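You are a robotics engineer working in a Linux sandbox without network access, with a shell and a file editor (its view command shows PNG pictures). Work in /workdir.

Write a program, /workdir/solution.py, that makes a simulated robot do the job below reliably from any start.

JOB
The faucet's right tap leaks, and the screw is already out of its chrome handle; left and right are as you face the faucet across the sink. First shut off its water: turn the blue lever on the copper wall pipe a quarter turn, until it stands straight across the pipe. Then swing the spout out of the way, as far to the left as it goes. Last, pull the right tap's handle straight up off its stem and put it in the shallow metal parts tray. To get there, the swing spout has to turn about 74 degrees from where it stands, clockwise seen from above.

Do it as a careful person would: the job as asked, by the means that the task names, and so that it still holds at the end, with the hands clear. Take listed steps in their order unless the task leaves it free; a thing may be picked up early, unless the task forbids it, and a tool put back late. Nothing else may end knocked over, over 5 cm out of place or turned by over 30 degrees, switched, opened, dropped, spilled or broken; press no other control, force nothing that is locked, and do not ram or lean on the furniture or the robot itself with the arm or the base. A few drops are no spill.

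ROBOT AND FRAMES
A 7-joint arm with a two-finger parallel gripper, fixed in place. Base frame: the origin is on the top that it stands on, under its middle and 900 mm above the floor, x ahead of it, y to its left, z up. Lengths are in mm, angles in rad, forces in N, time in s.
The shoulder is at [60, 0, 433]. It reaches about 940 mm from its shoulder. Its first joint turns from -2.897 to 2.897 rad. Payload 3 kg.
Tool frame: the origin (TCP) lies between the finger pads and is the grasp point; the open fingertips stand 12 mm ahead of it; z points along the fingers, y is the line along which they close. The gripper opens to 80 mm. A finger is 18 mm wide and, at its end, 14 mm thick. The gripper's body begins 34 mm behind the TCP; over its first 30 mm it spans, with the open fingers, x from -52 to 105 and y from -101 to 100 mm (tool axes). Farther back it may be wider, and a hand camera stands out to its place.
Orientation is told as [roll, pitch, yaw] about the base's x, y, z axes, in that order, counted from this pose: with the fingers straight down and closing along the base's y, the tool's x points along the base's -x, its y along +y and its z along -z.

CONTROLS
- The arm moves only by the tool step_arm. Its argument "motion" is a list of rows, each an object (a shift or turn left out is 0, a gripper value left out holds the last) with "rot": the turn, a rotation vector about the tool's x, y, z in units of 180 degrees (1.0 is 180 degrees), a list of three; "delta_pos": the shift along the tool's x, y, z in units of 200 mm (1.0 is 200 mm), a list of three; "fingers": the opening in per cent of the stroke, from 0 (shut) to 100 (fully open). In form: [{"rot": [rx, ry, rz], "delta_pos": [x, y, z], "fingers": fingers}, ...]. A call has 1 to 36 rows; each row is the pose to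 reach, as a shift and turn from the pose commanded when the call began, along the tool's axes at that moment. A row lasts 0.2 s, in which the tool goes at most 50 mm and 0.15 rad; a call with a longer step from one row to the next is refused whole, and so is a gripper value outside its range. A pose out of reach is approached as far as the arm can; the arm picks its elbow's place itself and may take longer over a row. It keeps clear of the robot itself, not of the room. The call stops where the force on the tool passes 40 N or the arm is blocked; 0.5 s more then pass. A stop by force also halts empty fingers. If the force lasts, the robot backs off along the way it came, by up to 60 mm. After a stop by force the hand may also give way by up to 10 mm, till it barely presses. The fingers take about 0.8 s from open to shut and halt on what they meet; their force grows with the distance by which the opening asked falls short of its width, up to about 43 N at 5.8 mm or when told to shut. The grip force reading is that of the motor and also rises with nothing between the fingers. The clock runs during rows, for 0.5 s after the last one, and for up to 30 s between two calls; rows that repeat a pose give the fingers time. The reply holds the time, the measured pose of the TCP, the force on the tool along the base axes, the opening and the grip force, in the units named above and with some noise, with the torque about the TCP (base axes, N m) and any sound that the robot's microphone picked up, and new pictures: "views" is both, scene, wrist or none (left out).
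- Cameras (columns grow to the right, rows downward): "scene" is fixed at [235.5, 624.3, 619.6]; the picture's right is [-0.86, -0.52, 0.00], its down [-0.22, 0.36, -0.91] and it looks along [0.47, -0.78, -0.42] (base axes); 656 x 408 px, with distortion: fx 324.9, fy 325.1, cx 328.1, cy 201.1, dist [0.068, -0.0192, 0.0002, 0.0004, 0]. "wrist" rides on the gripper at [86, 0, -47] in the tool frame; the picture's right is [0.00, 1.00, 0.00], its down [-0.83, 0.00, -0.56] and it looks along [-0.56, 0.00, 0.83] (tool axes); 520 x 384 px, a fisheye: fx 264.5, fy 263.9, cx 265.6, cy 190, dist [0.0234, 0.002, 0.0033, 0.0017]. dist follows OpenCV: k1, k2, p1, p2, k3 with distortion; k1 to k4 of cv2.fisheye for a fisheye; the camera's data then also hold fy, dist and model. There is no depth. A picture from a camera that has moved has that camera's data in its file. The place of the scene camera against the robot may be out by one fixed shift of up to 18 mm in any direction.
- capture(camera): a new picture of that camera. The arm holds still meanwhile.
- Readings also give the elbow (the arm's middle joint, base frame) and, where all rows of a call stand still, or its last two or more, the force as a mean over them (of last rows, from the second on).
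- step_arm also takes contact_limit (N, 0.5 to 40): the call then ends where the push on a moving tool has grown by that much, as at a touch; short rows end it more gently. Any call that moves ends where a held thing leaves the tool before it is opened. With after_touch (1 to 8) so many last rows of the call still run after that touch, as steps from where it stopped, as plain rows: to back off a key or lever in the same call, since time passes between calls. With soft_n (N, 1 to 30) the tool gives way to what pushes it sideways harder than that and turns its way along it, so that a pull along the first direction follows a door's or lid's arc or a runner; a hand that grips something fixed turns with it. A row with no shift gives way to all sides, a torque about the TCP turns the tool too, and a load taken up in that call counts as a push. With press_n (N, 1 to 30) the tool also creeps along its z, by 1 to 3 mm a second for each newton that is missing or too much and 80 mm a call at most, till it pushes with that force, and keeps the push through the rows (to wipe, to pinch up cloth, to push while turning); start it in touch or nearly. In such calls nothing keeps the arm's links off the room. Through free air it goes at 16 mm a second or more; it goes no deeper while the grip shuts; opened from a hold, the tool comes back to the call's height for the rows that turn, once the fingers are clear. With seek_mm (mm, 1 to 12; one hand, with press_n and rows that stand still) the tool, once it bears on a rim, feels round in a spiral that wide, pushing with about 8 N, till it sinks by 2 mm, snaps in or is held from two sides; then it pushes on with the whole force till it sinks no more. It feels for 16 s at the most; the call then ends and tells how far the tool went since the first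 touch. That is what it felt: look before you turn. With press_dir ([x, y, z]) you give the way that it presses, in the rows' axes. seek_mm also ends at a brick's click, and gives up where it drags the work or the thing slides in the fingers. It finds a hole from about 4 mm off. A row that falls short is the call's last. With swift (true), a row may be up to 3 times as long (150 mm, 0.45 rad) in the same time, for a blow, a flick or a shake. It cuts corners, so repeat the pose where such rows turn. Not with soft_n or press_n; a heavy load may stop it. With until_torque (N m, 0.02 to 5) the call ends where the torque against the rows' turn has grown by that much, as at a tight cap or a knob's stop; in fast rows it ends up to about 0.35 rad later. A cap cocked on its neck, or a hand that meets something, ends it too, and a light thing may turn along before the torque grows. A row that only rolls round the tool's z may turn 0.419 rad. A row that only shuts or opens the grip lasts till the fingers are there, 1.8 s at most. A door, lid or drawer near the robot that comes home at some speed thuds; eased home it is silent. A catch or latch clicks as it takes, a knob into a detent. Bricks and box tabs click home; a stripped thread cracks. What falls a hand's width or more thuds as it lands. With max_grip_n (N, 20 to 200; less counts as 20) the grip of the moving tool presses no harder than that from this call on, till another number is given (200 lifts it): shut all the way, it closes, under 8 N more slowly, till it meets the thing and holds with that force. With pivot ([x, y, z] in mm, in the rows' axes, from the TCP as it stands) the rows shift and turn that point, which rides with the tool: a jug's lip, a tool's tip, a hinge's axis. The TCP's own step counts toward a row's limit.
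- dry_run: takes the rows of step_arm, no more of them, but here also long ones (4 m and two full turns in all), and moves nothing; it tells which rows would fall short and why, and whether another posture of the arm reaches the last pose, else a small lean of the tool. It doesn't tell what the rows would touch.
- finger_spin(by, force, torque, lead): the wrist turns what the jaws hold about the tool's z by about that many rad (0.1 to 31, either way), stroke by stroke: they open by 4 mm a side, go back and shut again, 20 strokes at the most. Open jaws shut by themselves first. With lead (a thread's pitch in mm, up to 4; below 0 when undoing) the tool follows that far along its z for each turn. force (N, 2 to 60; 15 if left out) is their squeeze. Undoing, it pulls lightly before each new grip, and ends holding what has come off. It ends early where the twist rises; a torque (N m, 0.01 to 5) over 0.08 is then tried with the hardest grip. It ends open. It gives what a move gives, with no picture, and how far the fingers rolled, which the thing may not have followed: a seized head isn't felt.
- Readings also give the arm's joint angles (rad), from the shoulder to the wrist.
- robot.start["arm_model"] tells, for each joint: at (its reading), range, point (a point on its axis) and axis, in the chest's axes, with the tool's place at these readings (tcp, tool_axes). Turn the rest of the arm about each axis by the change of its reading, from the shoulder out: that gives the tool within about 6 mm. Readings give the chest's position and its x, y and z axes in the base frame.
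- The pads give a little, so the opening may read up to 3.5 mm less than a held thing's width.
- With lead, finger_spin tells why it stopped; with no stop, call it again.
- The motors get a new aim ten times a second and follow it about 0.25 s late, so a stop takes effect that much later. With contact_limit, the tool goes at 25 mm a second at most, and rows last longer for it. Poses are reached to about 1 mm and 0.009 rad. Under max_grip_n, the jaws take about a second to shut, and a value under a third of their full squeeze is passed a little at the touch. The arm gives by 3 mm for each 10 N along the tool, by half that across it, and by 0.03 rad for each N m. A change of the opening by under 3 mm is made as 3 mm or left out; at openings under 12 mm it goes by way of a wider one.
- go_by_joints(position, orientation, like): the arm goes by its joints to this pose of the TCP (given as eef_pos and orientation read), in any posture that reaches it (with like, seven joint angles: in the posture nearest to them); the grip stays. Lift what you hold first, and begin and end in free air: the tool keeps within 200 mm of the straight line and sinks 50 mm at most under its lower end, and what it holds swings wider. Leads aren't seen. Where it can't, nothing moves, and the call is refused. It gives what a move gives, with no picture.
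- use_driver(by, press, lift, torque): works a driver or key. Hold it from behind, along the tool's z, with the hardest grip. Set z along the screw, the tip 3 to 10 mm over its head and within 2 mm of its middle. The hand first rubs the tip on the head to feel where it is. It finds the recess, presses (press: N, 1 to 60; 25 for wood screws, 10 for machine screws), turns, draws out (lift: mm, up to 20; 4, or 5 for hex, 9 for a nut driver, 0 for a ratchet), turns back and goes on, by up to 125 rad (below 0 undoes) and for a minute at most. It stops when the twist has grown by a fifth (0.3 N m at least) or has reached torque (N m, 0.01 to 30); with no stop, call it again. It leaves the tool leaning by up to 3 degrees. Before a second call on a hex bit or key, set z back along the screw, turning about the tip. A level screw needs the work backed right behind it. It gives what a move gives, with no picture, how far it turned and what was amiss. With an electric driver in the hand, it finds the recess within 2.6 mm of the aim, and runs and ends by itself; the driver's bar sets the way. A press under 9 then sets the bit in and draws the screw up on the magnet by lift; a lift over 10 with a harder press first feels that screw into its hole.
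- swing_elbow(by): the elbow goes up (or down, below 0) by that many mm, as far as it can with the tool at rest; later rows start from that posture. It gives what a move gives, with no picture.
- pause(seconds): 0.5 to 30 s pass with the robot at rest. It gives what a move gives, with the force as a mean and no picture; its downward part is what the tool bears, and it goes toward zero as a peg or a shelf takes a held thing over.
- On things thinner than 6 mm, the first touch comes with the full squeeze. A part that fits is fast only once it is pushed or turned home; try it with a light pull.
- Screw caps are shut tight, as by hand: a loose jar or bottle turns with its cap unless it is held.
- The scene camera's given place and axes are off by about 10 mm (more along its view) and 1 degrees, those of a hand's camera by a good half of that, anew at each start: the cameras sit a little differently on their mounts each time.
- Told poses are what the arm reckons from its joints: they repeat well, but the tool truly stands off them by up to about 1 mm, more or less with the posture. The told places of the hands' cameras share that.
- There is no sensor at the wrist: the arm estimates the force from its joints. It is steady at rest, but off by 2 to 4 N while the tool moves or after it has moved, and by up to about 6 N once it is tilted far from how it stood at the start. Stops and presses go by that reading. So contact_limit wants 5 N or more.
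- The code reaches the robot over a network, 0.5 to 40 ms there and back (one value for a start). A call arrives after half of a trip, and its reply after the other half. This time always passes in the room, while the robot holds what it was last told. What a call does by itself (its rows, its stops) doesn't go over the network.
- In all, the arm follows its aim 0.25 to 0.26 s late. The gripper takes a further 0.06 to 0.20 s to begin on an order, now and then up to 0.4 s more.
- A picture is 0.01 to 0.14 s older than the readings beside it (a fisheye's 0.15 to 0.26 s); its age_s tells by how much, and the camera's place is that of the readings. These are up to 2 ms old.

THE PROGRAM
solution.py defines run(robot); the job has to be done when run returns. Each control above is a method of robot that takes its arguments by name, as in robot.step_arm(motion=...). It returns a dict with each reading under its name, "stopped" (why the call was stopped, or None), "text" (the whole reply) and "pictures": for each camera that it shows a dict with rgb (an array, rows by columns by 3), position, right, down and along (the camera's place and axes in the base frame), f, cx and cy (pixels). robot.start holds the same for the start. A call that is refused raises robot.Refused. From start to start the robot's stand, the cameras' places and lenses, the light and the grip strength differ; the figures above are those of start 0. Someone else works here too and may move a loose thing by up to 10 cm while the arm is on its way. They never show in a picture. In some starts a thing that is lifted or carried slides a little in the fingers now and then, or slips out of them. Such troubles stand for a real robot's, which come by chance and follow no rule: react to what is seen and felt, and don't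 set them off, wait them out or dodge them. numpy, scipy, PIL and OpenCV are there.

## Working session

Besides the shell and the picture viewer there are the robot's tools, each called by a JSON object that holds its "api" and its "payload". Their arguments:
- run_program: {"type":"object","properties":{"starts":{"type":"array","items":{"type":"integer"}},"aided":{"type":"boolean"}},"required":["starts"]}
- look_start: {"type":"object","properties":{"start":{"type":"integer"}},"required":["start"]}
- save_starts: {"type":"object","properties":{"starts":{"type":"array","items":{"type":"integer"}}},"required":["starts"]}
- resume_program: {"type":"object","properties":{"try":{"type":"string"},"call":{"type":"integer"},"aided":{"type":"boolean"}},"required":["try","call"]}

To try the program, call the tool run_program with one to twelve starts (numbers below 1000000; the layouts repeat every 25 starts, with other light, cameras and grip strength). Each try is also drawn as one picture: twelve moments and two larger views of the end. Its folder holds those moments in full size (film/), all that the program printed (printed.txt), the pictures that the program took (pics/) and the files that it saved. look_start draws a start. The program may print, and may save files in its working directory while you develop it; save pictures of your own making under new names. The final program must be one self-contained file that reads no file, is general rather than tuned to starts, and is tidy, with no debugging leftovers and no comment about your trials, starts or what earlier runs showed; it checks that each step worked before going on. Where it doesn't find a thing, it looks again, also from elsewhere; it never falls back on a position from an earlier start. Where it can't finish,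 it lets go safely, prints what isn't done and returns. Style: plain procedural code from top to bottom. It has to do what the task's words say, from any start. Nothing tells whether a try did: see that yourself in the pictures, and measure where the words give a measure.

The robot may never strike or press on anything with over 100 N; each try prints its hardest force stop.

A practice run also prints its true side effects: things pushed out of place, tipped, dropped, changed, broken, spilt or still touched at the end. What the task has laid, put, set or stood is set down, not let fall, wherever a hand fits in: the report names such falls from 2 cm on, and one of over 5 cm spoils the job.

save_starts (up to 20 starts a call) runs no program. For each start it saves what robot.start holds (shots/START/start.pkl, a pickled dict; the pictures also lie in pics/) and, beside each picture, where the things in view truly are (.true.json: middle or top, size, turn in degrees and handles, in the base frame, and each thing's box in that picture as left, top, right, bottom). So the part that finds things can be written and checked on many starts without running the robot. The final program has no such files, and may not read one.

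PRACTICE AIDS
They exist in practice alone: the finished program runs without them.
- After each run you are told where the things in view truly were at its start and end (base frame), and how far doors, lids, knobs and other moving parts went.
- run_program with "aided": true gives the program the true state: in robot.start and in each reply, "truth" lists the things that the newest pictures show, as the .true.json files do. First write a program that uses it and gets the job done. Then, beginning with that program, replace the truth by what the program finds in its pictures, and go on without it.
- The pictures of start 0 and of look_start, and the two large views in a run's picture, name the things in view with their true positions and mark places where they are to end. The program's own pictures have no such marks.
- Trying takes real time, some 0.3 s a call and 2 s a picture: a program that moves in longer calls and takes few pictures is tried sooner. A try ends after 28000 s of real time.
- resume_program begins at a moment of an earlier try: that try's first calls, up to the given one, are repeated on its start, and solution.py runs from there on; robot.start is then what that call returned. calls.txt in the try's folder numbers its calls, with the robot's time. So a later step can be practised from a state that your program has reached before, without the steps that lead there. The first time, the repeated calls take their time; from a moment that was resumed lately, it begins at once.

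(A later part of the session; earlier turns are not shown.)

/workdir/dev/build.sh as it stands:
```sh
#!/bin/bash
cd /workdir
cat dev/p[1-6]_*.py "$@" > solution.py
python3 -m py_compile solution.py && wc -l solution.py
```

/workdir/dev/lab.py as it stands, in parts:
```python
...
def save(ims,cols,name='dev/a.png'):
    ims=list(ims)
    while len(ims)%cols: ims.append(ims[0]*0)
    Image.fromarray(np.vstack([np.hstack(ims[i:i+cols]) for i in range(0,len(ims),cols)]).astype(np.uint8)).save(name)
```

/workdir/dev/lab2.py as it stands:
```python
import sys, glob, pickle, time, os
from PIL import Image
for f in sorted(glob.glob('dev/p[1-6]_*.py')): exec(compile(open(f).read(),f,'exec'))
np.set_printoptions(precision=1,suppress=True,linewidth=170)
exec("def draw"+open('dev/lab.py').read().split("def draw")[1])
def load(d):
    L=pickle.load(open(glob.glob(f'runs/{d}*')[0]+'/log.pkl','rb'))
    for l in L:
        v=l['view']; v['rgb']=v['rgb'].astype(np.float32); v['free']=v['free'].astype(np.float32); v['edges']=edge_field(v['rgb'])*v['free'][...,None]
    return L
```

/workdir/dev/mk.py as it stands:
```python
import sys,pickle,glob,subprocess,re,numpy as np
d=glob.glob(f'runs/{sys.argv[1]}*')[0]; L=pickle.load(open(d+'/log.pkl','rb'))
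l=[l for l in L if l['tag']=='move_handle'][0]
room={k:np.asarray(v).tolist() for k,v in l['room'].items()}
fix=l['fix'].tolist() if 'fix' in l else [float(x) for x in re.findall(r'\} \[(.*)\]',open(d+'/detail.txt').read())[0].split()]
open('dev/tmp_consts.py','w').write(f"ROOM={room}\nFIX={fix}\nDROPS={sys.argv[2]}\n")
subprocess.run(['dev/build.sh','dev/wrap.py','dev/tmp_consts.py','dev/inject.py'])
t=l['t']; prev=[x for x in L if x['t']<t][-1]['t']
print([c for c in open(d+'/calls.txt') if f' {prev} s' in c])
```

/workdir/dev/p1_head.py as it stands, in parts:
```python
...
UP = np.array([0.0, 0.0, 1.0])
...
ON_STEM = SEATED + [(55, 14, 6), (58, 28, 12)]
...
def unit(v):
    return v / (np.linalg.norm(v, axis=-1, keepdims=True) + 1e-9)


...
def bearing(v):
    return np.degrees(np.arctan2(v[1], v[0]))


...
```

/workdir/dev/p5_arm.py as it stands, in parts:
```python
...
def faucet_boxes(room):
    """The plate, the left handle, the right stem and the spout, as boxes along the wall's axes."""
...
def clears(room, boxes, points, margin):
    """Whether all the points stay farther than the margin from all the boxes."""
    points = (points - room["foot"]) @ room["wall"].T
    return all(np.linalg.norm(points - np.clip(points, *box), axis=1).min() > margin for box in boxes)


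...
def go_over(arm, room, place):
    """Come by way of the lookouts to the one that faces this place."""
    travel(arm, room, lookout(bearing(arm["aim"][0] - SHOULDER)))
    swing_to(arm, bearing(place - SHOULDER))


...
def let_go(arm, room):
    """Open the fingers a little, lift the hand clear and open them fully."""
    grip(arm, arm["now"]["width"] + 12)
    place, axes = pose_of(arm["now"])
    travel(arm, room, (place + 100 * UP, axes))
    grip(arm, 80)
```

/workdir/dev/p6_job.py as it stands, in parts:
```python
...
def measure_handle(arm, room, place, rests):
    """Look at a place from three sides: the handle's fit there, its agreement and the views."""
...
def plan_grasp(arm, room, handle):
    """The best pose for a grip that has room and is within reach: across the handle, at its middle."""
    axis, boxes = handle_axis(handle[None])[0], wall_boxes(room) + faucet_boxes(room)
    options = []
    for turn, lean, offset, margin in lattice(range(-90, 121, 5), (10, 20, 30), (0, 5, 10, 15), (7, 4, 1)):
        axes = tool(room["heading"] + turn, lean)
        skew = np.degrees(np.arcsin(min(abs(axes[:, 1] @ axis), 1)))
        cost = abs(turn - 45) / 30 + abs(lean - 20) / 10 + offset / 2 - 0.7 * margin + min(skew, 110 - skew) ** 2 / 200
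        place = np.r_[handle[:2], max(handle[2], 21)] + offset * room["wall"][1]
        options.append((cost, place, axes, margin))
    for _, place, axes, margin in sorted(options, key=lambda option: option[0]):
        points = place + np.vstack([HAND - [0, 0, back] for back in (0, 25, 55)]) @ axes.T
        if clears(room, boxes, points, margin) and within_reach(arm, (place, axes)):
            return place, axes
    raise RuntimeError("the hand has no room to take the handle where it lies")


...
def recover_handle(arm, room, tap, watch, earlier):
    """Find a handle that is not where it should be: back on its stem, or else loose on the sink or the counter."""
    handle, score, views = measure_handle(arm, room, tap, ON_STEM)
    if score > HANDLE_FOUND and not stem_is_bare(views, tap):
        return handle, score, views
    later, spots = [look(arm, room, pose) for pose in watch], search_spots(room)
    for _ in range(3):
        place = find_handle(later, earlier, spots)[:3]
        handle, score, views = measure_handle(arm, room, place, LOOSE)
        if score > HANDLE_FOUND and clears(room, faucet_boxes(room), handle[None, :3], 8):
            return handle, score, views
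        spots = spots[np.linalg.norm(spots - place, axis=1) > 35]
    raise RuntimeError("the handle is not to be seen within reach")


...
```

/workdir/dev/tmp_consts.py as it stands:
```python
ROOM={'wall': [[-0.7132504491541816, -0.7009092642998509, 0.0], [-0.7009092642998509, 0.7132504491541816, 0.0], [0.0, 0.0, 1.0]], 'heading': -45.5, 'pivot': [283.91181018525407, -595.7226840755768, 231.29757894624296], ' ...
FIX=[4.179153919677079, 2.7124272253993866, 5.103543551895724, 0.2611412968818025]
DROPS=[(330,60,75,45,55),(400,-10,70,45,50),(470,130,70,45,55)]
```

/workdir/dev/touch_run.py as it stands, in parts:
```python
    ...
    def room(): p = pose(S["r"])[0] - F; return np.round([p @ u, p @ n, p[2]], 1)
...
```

{"api": "resume_program", "payload": {"try": "023_start103", "call": 79, "aided": true}}

```text
start 103: the program ran to its end; ended at 292 s after 135 calls; force stops 0; side effects: cold handle is still touched; picture: runs/026_start103/film.png
truly, at the start (base frame, mm): cold shut-off valve middle [286.0, -597.0, 285.0], turned to 90.0 degrees (shut 0.0, open 90.0); swing spout middle [613.0, -145.0, 121.0], turned to 17.0 degrees (shut -60.0, open 60.0); hot shut-off valve middle [395.0, -488.0, 230.0], turned to -0.0 degrees (shut 0.0, open 90.0)
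truly, at the end (base frame, mm): cold shut-off valve middle [247.0, -636.0, 230.0], turned to -0.0 degrees (shut 0.0, open 90.0); swing spout middle [689.0, -112.0, 121.0], turned to -60.0 degrees (shut -60.0, open 60.0); cold tap middle [636.0, -213.0, 55.0], turned to -0.0 degrees (shut 0.0, open 180.0); cold tap handle middle [544.0, -237.0, 156.0], turned -167.0 degrees; cold tap cartridge middle [636.0, -213.0, 32.0], turned -135.0 degrees; hot index cap middle [708.0, -141.0, 76.0], turned 45.0 degrees; hot tap handle middle [711.0, -138.0, 52.0], turned 45.0 degrees; hot shut-off valve middle [395.0, -488.0, 230.0], turned to -0.0 degrees (shut 0.0, open 90.0); new washer middle [297.0, -403.0, 6.0], turned -135.0 degrees; new washer middle [279.0, -428.0, 6.0], turned -135.0 degrees; parts tray middle [243.0, -421.0, 7.0], turned -135.0 degrees; small o-ring middle [252.0, -451.0, 5.0], turned -135.0 degrees; worn washer middle [226.0, -474.0, 6.0], turned -135.0 degrees
truly, parts that move: cold shut-off valve turns from 0 (shut) to 90 (open) degrees: 90 at the start, -0 to 90 on the way, -0 at the end; swing spout turns from -60 (shut) to 60 (open) degrees: 17 at the start, -60 to 17 on the way, -60 at the end; hot shut-off valve turns from 0 (shut) to 90 (open) degrees: -0 at the start, -0 to -0 on the way, -0 at the end; spout outlet turns from 0 (shut) to 0 (open) degrees: 0 at the start, 0 to 0 on the way, 0 at the end; cold tap turns from 0 (shut) to 180 (open) degrees: -0 at the start, -0 to -0 on the way, -0 at the end
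  1 0.49 [48. -1. 52.] [0. 0. 1.] TRUE [51.5 -0.8 52. ] tilt 0 yaw 0
drop at (330, 60, 75, 45, 55)
  3 0.31 [53. 12. 58.] [-0.1  0.3  0.9] TRUE [342.9 172.   16. ] tilt 93 yaw -112
  6 0.55 [346. 171.  18.] [ 0.9  0.4 -0. ] TRUE [342.9 172.   16. ] tilt 93 yaw -112
drop at (400, -10, 70, 45, 50)
  3 0.36 [50. 13. 58.] [0.1 0.4 0.9] TRUE [457.6  21.1  16. ] tilt 93 yaw -108
  6 0.70 [460.  18.  18.] [-0.9 -0.3 -0.1] TRUE [457.6  21.1  16. ] tilt 93 yaw -108
drop at (470, 130, 70, 45, 55)
  3 0.34 [ 31. -10.  58.] [0.6 0.4 0.7] TRUE [132.3  21.1 163. ] tilt 108 yaw -16
  6 0.51 [-87. -12.  28.] [-0.1  0.1 -1. ] TRUE [188.4  53.8 172. ] tilt 109 yaw -36
  6 0.38 [-2.  2. 18.] [ 1.   0.1 -0.1] TRUE [147.4  51.4 160. ] tilt 110 yaw -34
  6 0.47 [-40.  -3.  18.] [ 0.7 -0.7 -0.1] TRUE [130.4  45.9 156. ] tilt 111 yaw -32
FAILED the handle is not to be seen within reach
```

```bash
cd /workdir && grep -E "^FIT handle|DROP|^reach|^grip|False|contact_limit" runs/026_start103/detail.txt | cut -c1-170 | head -50
```

```text
FIT handle 3 [47.9 -0.8 52.5] [0. 0.] 0.49 abs [ 635.5 -212.4   52.5] cpu 0.3
reach True 45.0 -19.999999999999996
grip 64 63.6 0.0 [-0.1, 0.4, 0.2]
move 2 {'contact_limit': 8} to [47.3 -0.9 52.5] at [47.5 -0.2 53.1] t 138.4 F [0.2, 0.0, -0.2] 63.6 0.1 True  q 
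grip 0 36.8 39.9 [0.4, 0.2, -0.7]
grip 60 60.0 0.1 [-0.2, 1.0, 0.0]
grip 0 0.0 27.0 [0.7, 0.5, -1.2]
DROP (330, 60, 75, 45, 55)
grip 0 0.0 27.1 [0.6, 0.3, -1.2]
grip 12 12.0 0.0 [0.7, 0.2, -1.3]
grip 80 79.8 0.1 [0.1, -1.0, -0.2]
FIT handle 3 [53.  12.2 58. ] [-17. -11.] 0.31 abs [ 622.8 -206.8   58. ] cpu 0.4
FIT handle 6 [345.2 169.5  18. ] [ 43.  -84.4] 0.31 abs [ 304.1 -299.4   18. ] cpu 1.5
FIT handle 3 [345.6 170.9  18. ] [ 36.  -83.4] 0.55 abs [ 302.8 -298.7   18. ] cpu 0.5
reach True 65.0 -20.0
grip 64 63.8 0.1 [0.4, 0.5, 0.0]
move 2 {'contact_limit': 8} to [345.7 170.5  21. ] at [346.4 170.8  20.8] t 190.0 F [-0.3, 0.5, -0.1] 63.8 0.0 True  q 
grip 0 36.6 40.5 [-0.6, 0.2, 0.5]
grip 60 59.6 0.0 [0.9, -1.1, -0.1]
grip 0 0.0 28.5 [0.2, -1.1, -0.8]
DROP (400, -10, 70, 45, 50)
grip 0 0.0 28.4 [0.1, -1.1, -0.7]
grip 12 12.0 0.1 [0.2, -1.3, -0.7]
grip 80 80.0 0.1 [-0.1, -0.4, -1.5]
FIT handle 3 [49.9 13.3 58. ] [-11.  -20.5] 0.36 abs [ 624.3 -203.8   58. ] cpu 0.4
FIT handle 6 [462.6  23.8  23. ] [-27.4  98.8] 0.29 abs [ 322.5 -485.6   23. ] cpu 1.4
FIT handle 3 [459.6  18.2  18. ] [-38.5  85.4] 0.70 abs [ 328.5 -487.5   18. ] cpu 0.6
reach True -20.000000000000014 -20.0
grip 64 64.0 0.0 [0.5, -0.1, 1.1]
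move 2 {'contact_limit': 8} to [459.7  18.3  21. ] at [459.2  18.5  20.4] t 244.5 F [0.3, 0.8, 0.9] 64.0 0.0 True  q 
grip 0 39.6 39.4 [0.5, 0.8, 0.9]
grip 60 60.4 0.1 [0.9, 0.5, -1.0]
grip 0 41.8 39.6 [0.6, 0.2, -1.7]
DROP (470, 130, 70, 45, 55)
grip 0 41.8 40.1 [0.4, 0.0, -1.7]
move 1 {'contact_limit': 6} to [469.4 130.2  14. ] at [469.1 129.5  50.3] t 263.1 F [-0.4, -0.7, -0.1] 41.6 39.8 False stopped in row 28: the force on the tool changed by
move 1 {'contact_limit': 6} to [469.1 129.5  14. ] at [469.3 129.2  50. ] t 264.1 F [-0.2, -0.6, 0.5] 41.6 39.6 False stopped in row 2: the force on the tool changed by a
grip 54 53.6 0.1 [-0.3, -0.9, -0.6]
grip 80 79.6 0.1 [0.8, 1.7, -2.3]
move 18 {} to [ 47.9  25.9 177.5] at [126.9  47.2 172.8] t 271.8 F [-1.5, 0.1, -1.3] 79.6 0.0 False  q [-0.621, 0.721, 0.065, 1.702, -2.84, -0.576, 1.829]
move 10 {} to [ 47.9  -0.8 177.5] at [114.7  40.1 173.2] t 272.8 F [0.0, 0.1, -1.0] 79.6 0.1 False  q [-0.492, 0.73, -0.056, 1.672, -2.786, -0.579, 2.042]
move 3 {} to [ 47.9  14.2 177.5] at [113.1  40.5 172. ] t 273.6 F [-0.2, -0.3, -1.0] 79.6 0.0 False  q [-0.475, 0.728, -0.068, 1.676, -2.784, -0.571, 2.061]
FIT handle 3 [30.5 -9.9 58. ] [  7.5 -45. ] 0.34 abs [ 654.3 -206.8   58. ] cpu 0.5
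move 16 {} to [475.2 128.9 240. ] at [226.   69.1 192.6] t 276.0 F [0.4, -0.6, -0.1] 79.6 0.1 False  q [-0.515, 0.579, -0.257, 1.915, -2.662, -0.564, 2.086]
move 6 {} to [263.   94.4 240. ] at [227.6  71.7 192.8] t 276.8 F [0.2, -0.4, -0.8] 79.6 0.1 False  q [-0.489, 0.572, -0.291, 1.932, -2.632, -0.562, 2.089]
move 8 {} to [ 50.8  60.  240. ] at [222.2  72.1 194. ] t 277.6 F [-0.2, -0.4, -0.2] 79.6 0.1 False  q [-0.445, 0.576, -0.33, 1.936, -2.601, -0.567, 2.091]
FIT handle 6 [-95.    3.7  23. ] [91.8 28.4] 0.26 abs [ 734.3 -109.1   23. ] cpu 1.5
move 13 {} to [-95.   30.4 185. ] at [186.7  68.6 186.5] t 280.3 F [0.3, 0.2, -1.2] 79.6 0.1 False  q [-0.363, 0.616, -0.344, 1.89, -2.59, -0.572, 2.084]
move 12 {} to [-95.    3.7 151. ] at [174.6  66.9 184.2] t 281.1 F [0.6, -0.1, -1.1] 79.6 0.1 False  q [-0.295, 0.632, -0.401, 1.89, -2.531, -0.569, 2.093]
move 12 {} to [-95.   18.7 185. ] at [164.   66.1 181.9] t 282.1 F [0.1, -0.5, -1.2] 79.6 0.1 False  q [-0.26, 0.642, -0.422, 1.887, -2.498, -0.564, 2.082]
```

View /workdir/runs/026_start103/film.png

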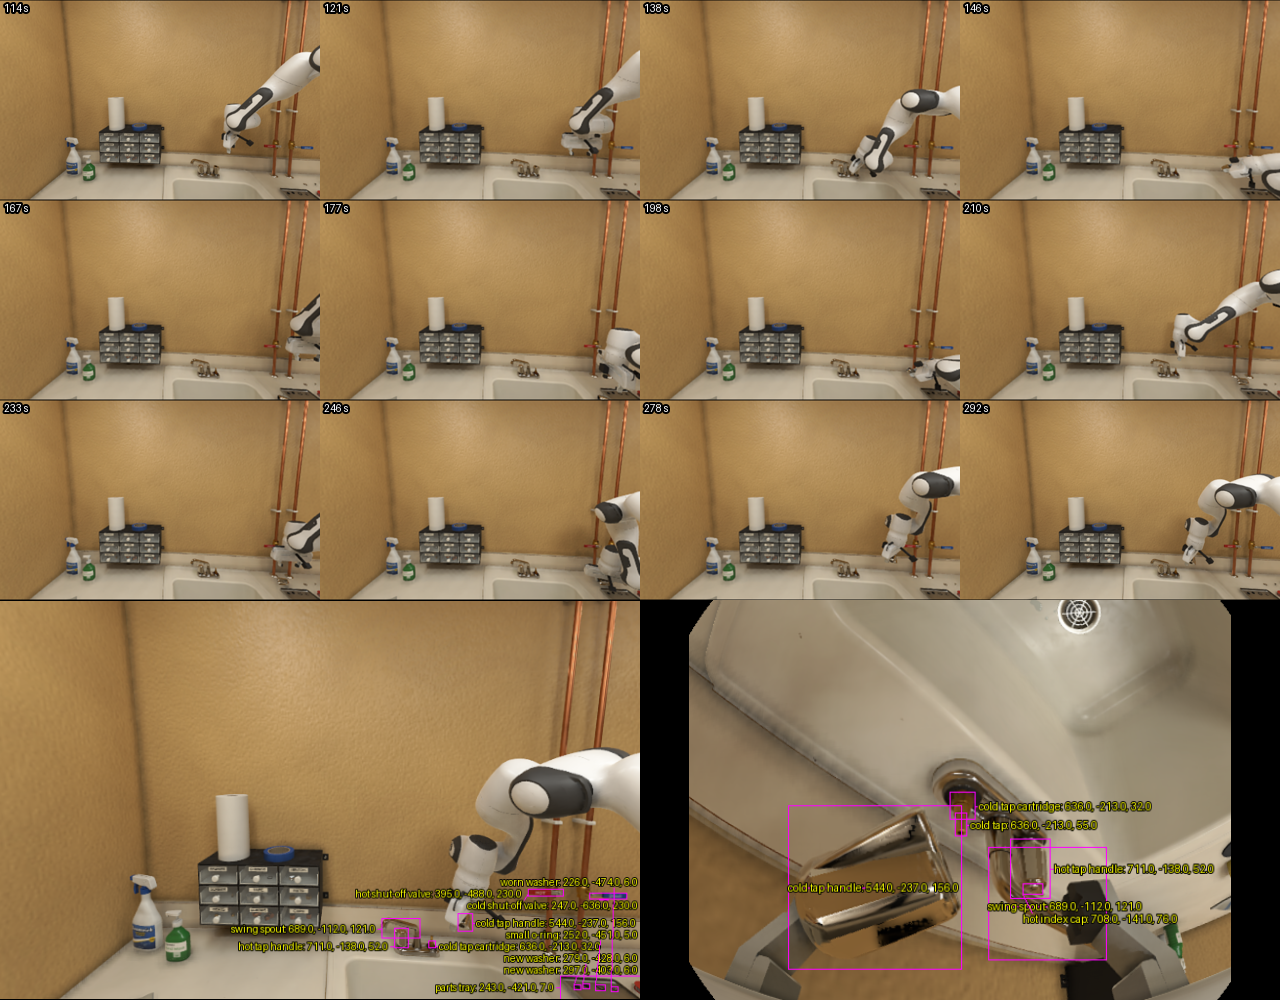

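```bash
cd /workdir && python3 - <<'E'
def sub(f,a,b):
    s=open(f).read(); assert s.count(a)==1,(f,a,s.count(a)); open(f,'w').write(s.replace(a,b))
sub('dev/p6_job.py','''        cost = abs(turn - 45) / 30 + abs(lean - 20) / 10 + offset / 2 - 0.7 * margin + min(skew, 110 - skew) ** 2 / 200
''','''        cost = abs(turn - 45) / 30 + abs(lean - 20) / 10 + offset / 2 - 0.7 * margin + min(skew ** 2 / 150, 36 - skew / 5)
''')
sub('dev/p6_job.py','''    handle, score, views = measure_handle(arm, room, tap, ON_STEM)
''','''    go_over(arm, room, tap)
    handle, score, views = measure_handle(arm, room, tap, ON_STEM)
''')
sub('dev/p5_arm.py','''arm["now"]["width"] + 12)''','''arm["now"]["width"] + 20)''')
E
cat > dev/e28.py <<'E'
exec(open('dev/lab2.py').read())
L=load('023_start103'); room=[l for l in L if l['tag']=='move_handle'][0]['room']; W=room['wall']
within_reach=lambda a,p:True
for name,ax in (('along',W[0]),('diag',unit(W[0]+W[1])),('diag2',unit(W[0]-W[1])),('across',W[1]),('up',UP)):
    print(name)
    for n in (-60,-40,-15,15,45):
        row=[]
        for u in (-130,-40,50,110,180,300,400,470,570,650):
            t=np.cross(UP,ax)*90
            h=np.r_[room['foot']+np.array([u,n,20.])@W,t[:2]]
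            if not clears(room,faucet_boxes(room),h[None,:3],15): row.append('      .     '); continue
            try:
                p,a=plan_grasp(None,room,h); row.append(f"{(bearing(-a[:,0])-room['heading']+180)%360-180:4.0f}/{np.degrees(np.arcsin(min(1,abs(a[:,1]@ax)))):2.0f}/{(p-h[:3])@W[1]:2.0f}  ")
            except RuntimeError: row.append('    none    ')
        print(f'{n:4d}',''.join(row))
E
time python3 dev/e28.py
```

```text
along
 -60     none        none        none      -5/85/10     0/90/ 0     0/90/ 0   -15/75/ 5      none        none       5/85/ 0  
 -40     none          .           .      -10/80/ 0     0/90/ 0     0/90/ 0     0/90/ 0     0/90/10     0/90/10     0/90/ 0  
 -15     none          .           .       60/30/15    45/45/ 0    50/40/10   -45/45/ 0     0/90/ 0    50/40/10    45/45/ 0  
  15  -85/ 5/ 0        .           .       75/15/ 0    75/15/ 0    65/25/ 0   -75/15/ 0   -65/25/ 0    65/25/ 0    75/15/ 0  
  45  -90/ 0/ 0    10/80/10     0/90/ 0    90/ 0/ 0    90/ 0/ 0    90/ 0/ 0    75/15/ 0   -75/15/ 0    75/15/ 0    90/ 0/ 0  
diag
 -60     none        none        none      -5/50/10    15/30/ 5    10/35/ 0     0/45/15      none        none      15/30/ 5  
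 -40     none          .           .      -10/55/ 0    25/20/ 0    20/25/ 0    10/35/10    15/30/15    35/10/15    25/20/ 0  
 -15     none          .           .       60/15/15    40/ 5/ 0    40/ 5/ 0    20/25/ 0    20/25/ 0    40/ 5/ 0    45/ 0/ 0  
  15  -90/45/ 5        .           .       55/10/ 0    45/ 0/ 0    45/ 0/ 0    35/10/ 0    35/10/ 0    45/ 0/ 0    45/ 0/ 0  
  45  -90/45/ 0    10/35/10    25/20/10    45/ 0/ 0    45/ 0/ 0    45/ 0/ 0    45/ 0/ 0    45/ 0/ 0    45/ 0/ 0    45/ 0/ 0  
diag2
 -60     none        none        none     -20/25/10   -15/30/ 5   -15/30/ 5   -25/20/15      none        none       0/45/ 0  
 -40     none          .           .      -25/20/ 0   -25/20/ 0   -25/20/ 0   -25/20/ 0   -30/15/15   -15/30/15    -5/40/ 0  
 -15     none          .           .       55/80/15   -40/ 5/ 0   -40/ 5/ 0   -45/ 0/ 0   -35/10/ 0   -20/25/ 0   -20/25/ 0  
  15  -80/35/ 0        .           .      -65/20/ 0   -45/ 0/ 0   -45/ 0/ 0   -45/ 0/ 0   -45/ 0/ 0   -35/10/ 0   -35/10/ 0  
  45  -80/35/ 5    -5/40/10    -5/40/ 5   110/25/ 0   -45/ 0/ 0   -45/ 0/ 0   -45/ 0/ 0   -45/ 0/ 0   -45/ 0/ 0   -45/ 0/ 0  
across
 -60     none        none        none      -5/ 5/10     0/ 0/ 0     0/ 0/ 0   -15/15/ 5      none        none       5/ 5/ 0  
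 -40     none          .           .      -10/10/ 0     5/ 5/ 0     5/ 5/ 0   -10/10/ 0     0/ 0/10     0/ 0/10     0/ 0/ 0  
 -15     none          .           .       55/55/15     5/ 5/ 0     5/ 5/ 0     5/ 5/ 0     0/ 0/ 0     0/ 0/ 0     5/ 5/ 0  
  15  -90/90/ 5        .           .       25/25/15     5/ 5/ 0     5/ 5/ 0     5/ 5/ 0     5/ 5/ 0     5/ 5/ 0     5/ 5/ 0  
  45  -90/90/ 0    10/10/10     0/ 0/ 0     5/ 5/ 0     5/ 5/ 0     5/ 5/ 0     5/ 5/ 0     5/ 5/ 0     5/ 5/ 0     5/ 5/ 0  
up
 -60     none        none        none      -5/ 0/10    10/ 0/ 0    10/ 0/ 0   -15/ 0/ 5      none        none      10/ 0/ 0  
 -40     none          .           .      -20/ 0/ 0    20/ 0/ 0    10/ 0/ 0   -10/ 0/ 0     0/ 0/10     0/ 0/10    25/ 0/ 0  
 -15     none          .           .       60/ 0/15    40/ 0/ 0    25/ 0/ 0    10/ 0/ 0    20/ 0/ 0    40/ 0/ 0    25/ 0/ 0  
  15  -85/ 0/ 0        .           .       55/ 0/ 0    45/ 0/ 0    45/ 0/ 0    35/ 0/ 0    35/ 0/ 0    45/ 0/ 0    45/ 0/ 0  
  45  -90/ 0/ 0    10/ 0/10     5/ 0/ 0    45/ 0/ 0    45/ 0/ 0    45/ 0/ 0    45/ 0/ 0    45/ 0/ 0    45/ 0/ 0    45/ 0/ 0  
real	1m22.561s
user	1m21.674s
sys	0m0.212s
```

```bash
cd /workdir && python3 dev/mk.py 023_start107 "[(180,-20,62,70,45),(330,-20,66,60,40),26]"
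```

```text
930 solution.py
['68 105.4 s step_arm\n', '69 105.4 s capture\n']
```

{"api": "resume_program", "payload": {"try": "023_start107", "call": 69, "aided": true}}

```text
start 107: the program ran to its end; ended at 208 s after 63 calls; force stops 0; side effects: none; picture: runs/027_start107/film.png
truly, at the start (base frame, mm): cold shut-off valve middle [562.0, 392.0, 285.0], turned to 90.0 degrees (shut 0.0, open 90.0); swing spout middle [110.0, 719.0, 121.0], turned to 17.0 degrees (shut -60.0, open 60.0)
truly, at the end (base frame, mm): cold shut-off valve middle [600.0, 353.0, 230.0], turned to -0.0 degrees (shut 0.0, open 90.0); swing spout middle [77.0, 795.0, 121.0], turned to -60.0 degrees (shut -60.0, open 60.0); cold tap middle [177.0, 742.0, 55.0], turned to 0.0 degrees (shut 0.0, open 180.0); cold tap cartridge middle [177.0, 742.0, 32.0], turned -45.0 degrees; hot tap handle middle [103.0, 817.0, 52.0], turned 135.0 degrees; spout outlet middle [-4.0, 817.0, 137.0], turned to 0.0 degrees (shut 0.0, open 0.0); hot shut-off valve middle [452.0, 501.0, 230.0], turned to -0.0 degrees (shut 0.0, open 90.0)
truly, parts that move: cold shut-off valve turns from 0 (shut) to 90 (open) degrees: 90 at the start, -0 to 90 on the way, -0 at the end; swing spout turns from -60 (shut) to 60 (open) degrees: 17 at the start, -60 to 17 on the way, -60 at the end; hot shut-off valve turns from 0 (shut) to 90 (open) degrees: -0 at the start, -0 to -0 on the way, -0 at the end; aerators drawer slides from 0 (shut) to 115 (open) mm: 0 at the start, 0 to 0 on the way, 0 at the end; nuts drawer slides from 0 (shut) to 115 (open) mm: 0 at the start, 0 to 0 on the way, 0 at the end; caps drawer slides from 0 (shut) to 115 (open) mm: 0 at the start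, 0 to 0 on the way, 0 at the end; spout outlet turns from 0 (shut) to 0 (open) degrees: 0 at the start, 0 to 0 on the way, 0 at the end; cold tap turns from 0 (shut) to 180 (open) degrees: 0 at the start, 0 to 0 on the way, 0 at the end
  1 0.51 [51.  2. 52.] [0. 0. 1.] TRUE [54.4  2.6 52. ] tilt 0 yaw 0
drop at (180, -20, 62, 70, 45)
  3 0.36 [51. 16. 58.] [0.1 0.5 0.9] TRUE [54.4  2.6 52. ] tilt 0 yaw 0
  6 0.25 [295. 201.  18.] [ 1.   0.  -0.1] TRUE [54.4  2.6 52. ] tilt 0 yaw 0
  6 0.23 [ 80. -48.  18.] [-0.5  0.9 -0.1] TRUE [54.4  2.6 52. ] tilt 0 yaw 0
  6 0.25 [ 52. -41.  18.] [-0.9 -0.2 -0.5] TRUE [54.4  2.6 52. ] tilt 0 yaw 0
FAILED the handle is not to be seen within reach
```

```bash
cd /workdir && grep -E "^FIT handle 6|DROP|^reach|^grip 0|False|contact_limit" runs/027_start107/detail.txt | cut -c1-170 | head -50
```

```text
reach True 44.99999999999999 -19.999999999999996
move 2 {'contact_limit': 8} to [50.6  2.5 52.5] at [50.6  3.1 52.2] t 130.3 F [0.6, 0.4, -1.2] 64.0 0.1 True  q 
grip 0 37.0 27.3 [0.6, 1.3, -1.4]
grip 0 0.0 21.0 [-1.5, 2.0, -1.5]
DROP (180, -20, 62, 70, 45)
grip 0 0.0 21.3 [-1.5, 1.9, -1.5]
FIT handle 6 [275.3 194.3  28. ] [181.  -24.9] 0.07 abs [200.7 447.2  28. ] cpu 1.5
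FIT handle 6 [ 75.5 -52.7  18. ] [-47.1 -92.4] 0.11 abs [234.1 763.1  18. ] cpu 1.5
FIT handle 6 [ 47.5 -69.9  18. ] [ 32.3 -96.8] 0.07 abs [226.4 795.2  18. ] cpu 1.4
```

```bash
cd /workdir && python3 - <<'E'
exec(open('dev/lab2.py').read())
L=load('027'); W=[l for l in L if l['tag'] in('recover_handle',)]; M=[l for l in L if l['tag']=='measure_handle']
save([cv2.resize(l['view']['rgb'],None,fx=.8,fy=.8) for l in W[-3:]+M[3:6]],3)
E
python3 dev/mk.py 023_start107 "[(330,-20,66,60,42),(400,30,66,-20,42),26]"
```

```text
930 solution.py
['68 105.4 s step_arm\n', '69 105.4 s capture\n']
```

View /workdir/dev/a.png

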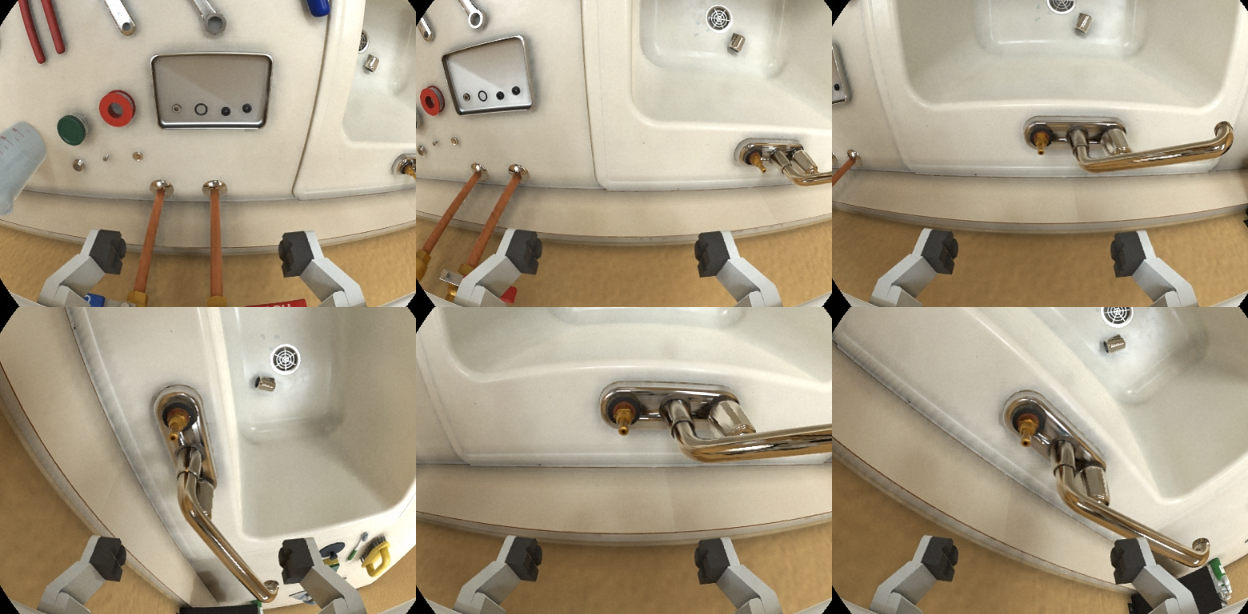

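{"api": "resume_program", "payload": {"try": "023_start107", "call": 69, "aided": true}}

```text
start 107: the program ran to its end; ended at 313 s after 124 calls; force stops 0; side effects: none; picture: runs/028_start107/film.png
truly, at the start (base frame, mm): cold shut-off valve middle [562.0, 392.0, 285.0], turned to 90.0 degrees (shut 0.0, open 90.0); swing spout middle [110.0, 719.0, 121.0], turned to 17.0 degrees (shut -60.0, open 60.0)
truly, at the end (base frame, mm): cold shut-off valve middle [600.0, 353.0, 230.0], turned to -0.0 degrees (shut 0.0, open 90.0); swing spout middle [77.0, 795.0, 121.0], turned to -60.0 degrees (shut -60.0, open 60.0); cold tap middle [177.0, 742.0, 55.0], turned to 0.0 degrees (shut 0.0, open 180.0); cold tap handle middle [354.0, 369.0, 20.0], turned -177.0 degrees; parts tray middle [391.0, 348.0, 7.0], turned -46.0 degrees; new washer middle [374.0, 402.0, 6.0], turned -46.0 degrees; new washer middle [398.0, 384.0, 6.0], turned -46.0 degrees; small o-ring middle [421.0, 357.0, 5.0], turned -46.0 degrees; worn washer middle [443.0, 330.0, 6.0], turned -46.0 degrees; hot shut-off valve middle [452.0, 501.0, 230.0], turned to -0.0 degrees (shut 0.0, open 90.0); flat screwdriver middle [169.0, 276.0, 13.0], turned -111.0 degrees; thread tape spool middle [499.0, 265.0, 8.0], turned -45.0 degrees; combination wrench middle [297.0, 198.0, 5.0], turned -103.0 degrees; cold index cap middle [552.0, 339.0, 2.0], turned -45.0 degrees; cold handle screw middle [594.0, 297.0, 6.0], turned -45.0 degrees; adjustable spanner middle [361.0, 120.0, 8.0], turned -111.0 degrees
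truly, parts that move: cold shut-off valve turns from 0 (shut) to 90 (open) degrees: 90 at the start, -0 to 90 on the way, -0 at the end; swing spout turns from -60 (shut) to 60 (open) degrees: 17 at the start, -60 to 17 on the way, -60 at the end; spout outlet turns from 0 (shut) to 0 (open) degrees: 0 at the start, 0 to 0 on the way, 0 at the end; hot shut-off valve turns from 0 (shut) to 90 (open) degrees: -0 at the start, -0 to -0 on the way, -0 at the end; cold tap turns from 0 (shut) to 180 (open) degrees: 0 at the start, 0 to 0 on the way, 0 at the end
  1 0.47 [50.  2. 52.] [0. 0. 1.] TRUE [54.4  2.6 52. ] tilt 0 yaw 0
drop at (330, -20, 66, 60, 42)
  3 0.33 [51. 15. 58.] [0.  0.4 0.9] TRUE [357.  128.5  16. ] tilt 97 yaw -88
  6 0.50 [358. 127.  18.] [ 1.  -0.2 -0.1] TRUE [357.  128.5  16. ] tilt 97 yaw -88
drop at (400, 30, 66, -20, 42)
  3 0.36 [49. 15. 58.] [0.  0.5 0.9] TRUE [446.8  50.   16. ] tilt 93 yaw -142
  6 0.70 [451.  47.  18.] [-0.6 -0.8 -0.1] TRUE [446.8  50.   16. ] tilt 93 yaw -142
drop at 26 [446.9 142.6  61.5]
  3 0.36 [51. 15. 58.] [-0.2  0.4  0.9] TRUE [439.  141.2  20. ] tilt 93 yaw -132
  6 0.71 [442. 140.  23.] [-0.7 -0.7 -0.1] TRUE [439.  141.2  20. ] tilt 93 yaw -132
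done
```

```bash
cd /workdir && grep -E "^FIT handle 6|DROP|^reach|^grip 0|False|contact_limit" runs/028_start107/detail.txt | cut -c1-170 | head -50
```

```text
reach True 44.99999999999999 -19.999999999999996
move 2 {'contact_limit': 8} to [50.1  1.7 52.5] at [50.4  1.3 51.7] t 130.6 F [0.6, 0.9, -2.0] 64.0 0.0 True  q 
grip 0 37.2 27.3 [0.5, 0.6, -2.3]
grip 0 0.0 20.8 [-0.2, 1.6, -4.0]
DROP (330, -20, 66, 60, 42)
grip 0 0.0 21.7 [-0.2, 1.7, -4.0]
FIT handle 6 [355.8 122.6  18. ] [59.5 76.5] 0.34 abs [308.3 441.   18. ] cpu 1.4
reach True 95.0 -19.999999999999996
move 2 {'contact_limit': 8} to [356.8 123.8  21. ] at [356.9 123.8  20.7] t 196.4 F [-0.4, 1.0, -0.6] 64.0 0.0 True  q 
grip 0 37.0 26.7 [-0.8, 1.4, -0.6]
grip 0 0.0 21.1 [1.5, -0.6, -2.7]
DROP (400, 30, 66, -20, 42)
grip 0 0.0 21.3 [1.5, -0.6, -2.7]
FIT handle 6 [451.8  46.9  18. ] [-92.  18.] 0.32 abs [429.7 426.7  18. ] cpu 1.4
reach True 35.00000000000002 -19.999999999999996
move 2 {'contact_limit': 8} to [450.7  47.2  21. ] at [452.8  50.1  28.4] t 262.8 F [2.3, 1.5, 1.3] 64.0 0.1 False stopped in row 11: the force on the tool changed by as 
grip 0 36.8 26.5 [-1.3, 1.0, -1.3]
DROP 26
grip 0 36.8 26.8 [0.3, 2.8, -1.2]
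move 1 {'contact_limit': 6} to [446.2 142.6  14. ] at [446.4 142.2  32.7] t 272.6 F [0.3, 1.9, -0.3] 36.8 26.5 False stopped in row 17: the force on the tool changed by a
move 1 {'contact_limit': 6} to [446.4 142.2  14. ] at [446.4 142.4  32.7] t 273.7 F [-0.2, 1.6, -0.6] 36.8 26.6 False stopped in row 3: the force on the tool changed by a
FIT handle 6 [446.3 138.2  23. ] [-101.    4.] 0.34 abs [361.3 366.   23. ] cpu 1.5
```

```bash
cd /workdir && cat > dev/t_tray.py <<'E'
_pit = put_in_tray
def put_in_tray(arm, room, spot):
    room["tray"] = room["tray"] + np.r_[np.array(SHIFT[:3]) @ room["wall"], SHIFT[3]]
    return _pit(arm, room, spot)
E
python3 dev/mk.py 023_start107 "[]
SHIFT=(-70,70,0,15)" && cat dev/t_tray.py >> solution.py
```

```text
931 solution.py
['68 105.4 s step_arm\n', '69 105.4 s capture\n']
```

{"api": "resume_program", "payload": {"try": "023_start107", "call": 69, "aided": true}}

```text
start 107: the program ran to its end; ended at 158 s after 36 calls; force stops 0; side effects: none; picture: runs/029_start107/film.png
truly, at the start (base frame, mm): cold shut-off valve middle [562.0, 392.0, 285.0], turned to 90.0 degrees (shut 0.0, open 90.0); swing spout middle [110.0, 719.0, 121.0], turned to 17.0 degrees (shut -60.0, open 60.0)
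truly, at the end (base frame, mm): cold shut-off valve middle [600.0, 353.0, 230.0], turned to -0.0 degrees (shut 0.0, open 90.0); swing spout middle [77.0, 795.0, 121.0], turned to -60.0 degrees (shut -60.0, open 60.0); cold tap middle [177.0, 742.0, 55.0], turned to 0.0 degrees (shut 0.0, open 180.0); cold tap handle middle [361.0, 360.0, 28.0], turned -49.0 degrees; parts tray middle [385.0, 350.0, 7.0], turned -45.0 degrees; new washer middle [392.0, 385.0, 6.0], turned -45.0 degrees; small o-ring middle [415.0, 359.0, 5.0], turned -45.0 degrees; worn washer middle [438.0, 332.0, 6.0], turned -45.0 degrees; hot shut-off valve middle [452.0, 501.0, 230.0], turned to -0.0 degrees (shut 0.0, open 90.0); flat screwdriver middle [169.0, 276.0, 13.0], turned -111.0 degrees; combination wrench middle [297.0, 198.0, 5.0], turned -103.0 degrees; thread tape spool middle [499.0, 265.0, 8.0], turned -45.0 degrees; cold index cap middle [552.0, 339.0, 2.0], turned -45.0 degrees; adjustable spanner middle [361.0, 120.0, 8.0], turned -111.0 degrees; cold handle screw middle [594.0, 297.0, 6.0], turned -45.0 degrees; lid middle [576.0, 223.0, 24.0], turned -45.0 degrees
truly, parts that move: cold shut-off valve turns from 0 (shut) to 90 (open) degrees: 90 at the start, -0 to 90 on the way, -0 at the end; swing spout turns from -60 (shut) to 60 (open) degrees: 17 at the start, -60 to 17 on the way, -60 at the end; spout outlet turns from 0 (shut) to 0 (open) degrees: 0 at the start, 0 to 0 on the way, 0 at the end; hot shut-off valve turns from 0 (shut) to 90 (open) degrees: -0 at the start, -0 to -0 on the way, -0 at the end; cold tap turns from 0 (shut) to 180 (open) degrees: 0 at the start, 0 to 0 on the way, 0 at the end
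  1 0.51 [50.  2. 52.] [0. 0. 1.] TRUE [54.4  2.6 52. ] tilt 0 yaw 0
  6 0.59 [447. 141.  28.] [-0. -0.  1.] TRUE [450.4 142.6  28. ] tilt 0 yaw -4
done
```

```bash
cd /workdir && grep -E "^FIT tray|put_in|measure_tray" runs/029_start107/detail.txt | cut -c1-150; python3 dev/mk.py 023_start107 "[]
SHIFT=(80,-60,0,-15)" && cat dev/t_tray.py >> solution.py
```

```text
FIT tray 3 [476.2 130.5   0. ] [134.5] 0.84 abs [387.9 350.3   0. ] cpu 0.6
look 7 put_in_tray TRUE [386.  216.9  61. ] tilt 1 yaw -3
FIT tray 1 [475.6 131.5   0. ] [135.8] 0.78 abs [386.7 350.    0. ] cpu 0.2
FIT tray 3 [474.5 132.2   0. ] [134.8] 0.88 abs [385.5 350.3   0. ] cpu 0.6
931 solution.py
['68 105.4 s step_arm\n', '69 105.4 s capture\n']
```

{"api": "resume_program", "payload": {"try": "023_start107", "call": 69, "aided": true}}

```text
start 107: the program ran to its end; ended at 158 s after 36 calls; force stops 0; side effects: none; picture: runs/030_start107/film.png
truly, at the start (base frame, mm): cold shut-off valve middle [562.0, 392.0, 285.0], turned to 90.0 degrees (shut 0.0, open 90.0); swing spout middle [110.0, 719.0, 121.0], turned to 17.0 degrees (shut -60.0, open 60.0)
truly, at the end (base frame, mm): cold shut-off valve middle [600.0, 353.0, 230.0], turned to -0.0 degrees (shut 0.0, open 90.0); swing spout middle [77.0, 795.0, 121.0], turned to -60.0 degrees (shut -60.0, open 60.0); cold tap middle [177.0, 742.0, 55.0], turned to 0.0 degrees (shut 0.0, open 180.0); cold tap handle middle [360.0, 362.0, 28.0], turned -45.0 degrees; parts tray middle [385.0, 350.0, 7.0], turned -45.0 degrees; new washer middle [392.0, 385.0, 6.0], turned -45.0 degrees; small o-ring middle [415.0, 359.0, 5.0], turned -45.0 degrees; worn washer middle [438.0, 332.0, 6.0], turned -45.0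 degrees; hot shut-off valve middle [452.0, 501.0, 230.0], turned to -0.0 degrees (shut 0.0, open 90.0); flat screwdriver middle [169.0, 276.0, 13.0], turned -111.0 degrees; combination wrench middle [297.0, 198.0, 5.0], turned -103.0 degrees; thread tape spool middle [499.0, 265.0, 8.0], turned -45.0 degrees; cold index cap middle [552.0, 339.0, 2.0], turned -45.0 degrees; adjustable spanner middle [361.0, 120.0, 8.0], turned -111.0 degrees; cold handle screw middle [594.0, 297.0, 6.0], turned -45.0 degrees; lid middle [576.0, 223.0, 24.0], turned -45.0 degrees
truly, parts that move: cold shut-off valve turns from 0 (shut) to 90 (open) degrees: 90 at the start, -0 to 90 on the way, -0 at the end; swing spout turns from -60 (shut) to 60 (open) degrees: 17 at the start, -60 to 17 on the way, -60 at the end; spout outlet turns from 0 (shut) to 0 (open) degrees: 0 at the start, 0 to 0 on the way, 0 at the end; hot shut-off valve turns from 0 (shut) to 90 (open) degrees: -0 at the start, -0 to -0 on the way, -0 at the end; cold tap turns from 0 (shut) to 180 (open) degrees: 0 at the start, 0 to 0 on the way, 0 at the end
  1 0.46 [51.  1. 52.] [0. 0. 1.] TRUE [54.4  2.6 52. ] tilt 0 yaw 0
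  6 0.63 [444. 140.  28.] [-0.  0.  1.] TRUE [448.2 141.9  28. ] tilt 0 yaw 0
done
```

```bash
cd /workdir && grep -E "^FIT tray|put_in|measure_tray" runs/030_start107/detail.txt | cut -c1-150
```

```text
FIT tray 3 [475.4 131.8   0. ] [134.5] 0.85 abs [386.3 350.    0. ] cpu 0.7
look 7 put_in_tray TRUE [528.1  73.3  62. ] tilt 0 yaw 0
FIT tray 1 [473.8 130.3   0. ] [134.8] 0.90 abs [386.3 352.1   0. ] cpu 0.2
FIT tray 3 [475.4 131.9   0. ] [135.] 0.88 abs [386.3 349.9   0. ] cpu 0.6
```

```bash
cd /workdir && dev/build.sh && awk 'length > 120 {print FILENAME":"FNR": "length": "$0}' dev/p[1-6]_*.py; python3 - <<'E'
import ast,collections
src=open('/workdir/solution.py').read(); t=ast.parse(src)
loads=collections.Counter(n.id for n in ast.walk(t) if isinstance(n,ast.Name) and isinstance(n.ctx,ast.Load))
top=[n.name for n in t.body if isinstance(n,ast.FunctionDef)]+[x.id for n in t.body if isinstance(n,ast.Assign) for g in n.targets for x in ast.walk(g) if isinstance(x,ast.Name)]
print('unused',[n for n in top if not loads[n]])
for f in t.body:
    if isinstance(f,ast.FunctionDef):
        st={n.id for n in ast.walk(f) if isinstance(n,ast.Name) and isinstance(n.ctx,ast.Store)}|{a.arg for a in f.args.args}
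        ld={n.id for n in ast.walk(f) if isinstance(n,ast.Name) and isinstance(n.ctx,ast.Load)}
        if st-ld-{'_'}: print(f.name,'unused locals',st-ld-{'_'})
        if st&set(top): print(f.name,'shadows',st&set(top))
        if not ast.get_docstring(f): print('nodoc',f.name,end='; ')
E
```

```text
844 solution.py
dev/p1_head.py:27: 121: HANDLE_LENGTH, HANDLE_END_RADIUS, HANDLE_TOP_RADIUS, HANDLE_FOOT_RADIUS, HANDLE_HOLE_RADIUS = 47.0, 14.3, 16.0, 19.0, 9.5
dev/p2_cam.py:69: 122:         labels = ndimage.label(ndimage.binary_opening(window < dark + 0.45 * (np.median(window) - dark), iterations=2))[0]
dev/p3_find.py:145: 121:                 sides.append(np.mean([np.roll(along, (-round(y / 4), -round(x / 4)), (0, 1)) for x, y, _ in side[0]], 0))
dev/p4_handle.py:28: 135:         curves.append(line(middle + 19 * axis + HANDLE_TOP_RADIUS * outward, middle - 16 * axis + HANDLE_FOOT_RADIUS * outward, count))
dev/p4_handle.py:54: 126:     return best_fit(changes, handle_outline, handle_guesses(spots[gain.argsort()[-400:]], LOOSE), (2, 2, 0, 8, 8), least=4)[0]
dev/p6_job.py:57: 121:         views = [look(arm, room, (above + 65 * side * right, tool(room["heading"] + 28 * side, 38))) for side in (-1, 1)]
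dev/p6_job.py:89: 132:         views = [look(arm, room, (above + aside * right, tool(room["heading"] + turn, 0))) for aside, turn in ((-40, 0), (110, 50))]
dev/p6_job.py:137: 124:     views = [look(arm, room, (above + turn / 3 * room["wall"][1], tool(room["heading"] + turn, 5))) for turn in (80, 0, 45)]
dev/p6_job.py:150: 122:         cost = abs(turn - 45) / 30 + abs(lean - 20) / 10 + offset / 2 - 0.7 * margin + min(skew ** 2 / 150, 36 - skew / 5)
dev/p6_job.py:215: 121:     spots = lattice(np.arange(min(length, 0) - 200, max(length, 0) + 200, 4), np.arange(SPLASH_FRONT + 15, 300, 4), [24])
dev/p6_job.py:240: 125:     watch = [(place + 240 * UP, tool(room["heading"], 0)) for place in line(room["tray"][:3], tap + 60 * room["wall"][1], 3)]
unused ['run']
nodoc unit; nodoc level; nodoc bearing; nodoc pose_of; nodoc lattice; nodoc ray; mask_hand shadows {'holding'}
nodoc ring; tray_outline unused locals {'eye'}
nodoc handle_axis; nodoc box_points; nodoc row_to; nodoc shift; nodoc within_reach; nodoc lookout; nodoc grip; nodoc holding; nodoc shut_valve; nodoc swing_spout; nodoc in_tray; nodoc move_handle; nodoc run; 
```

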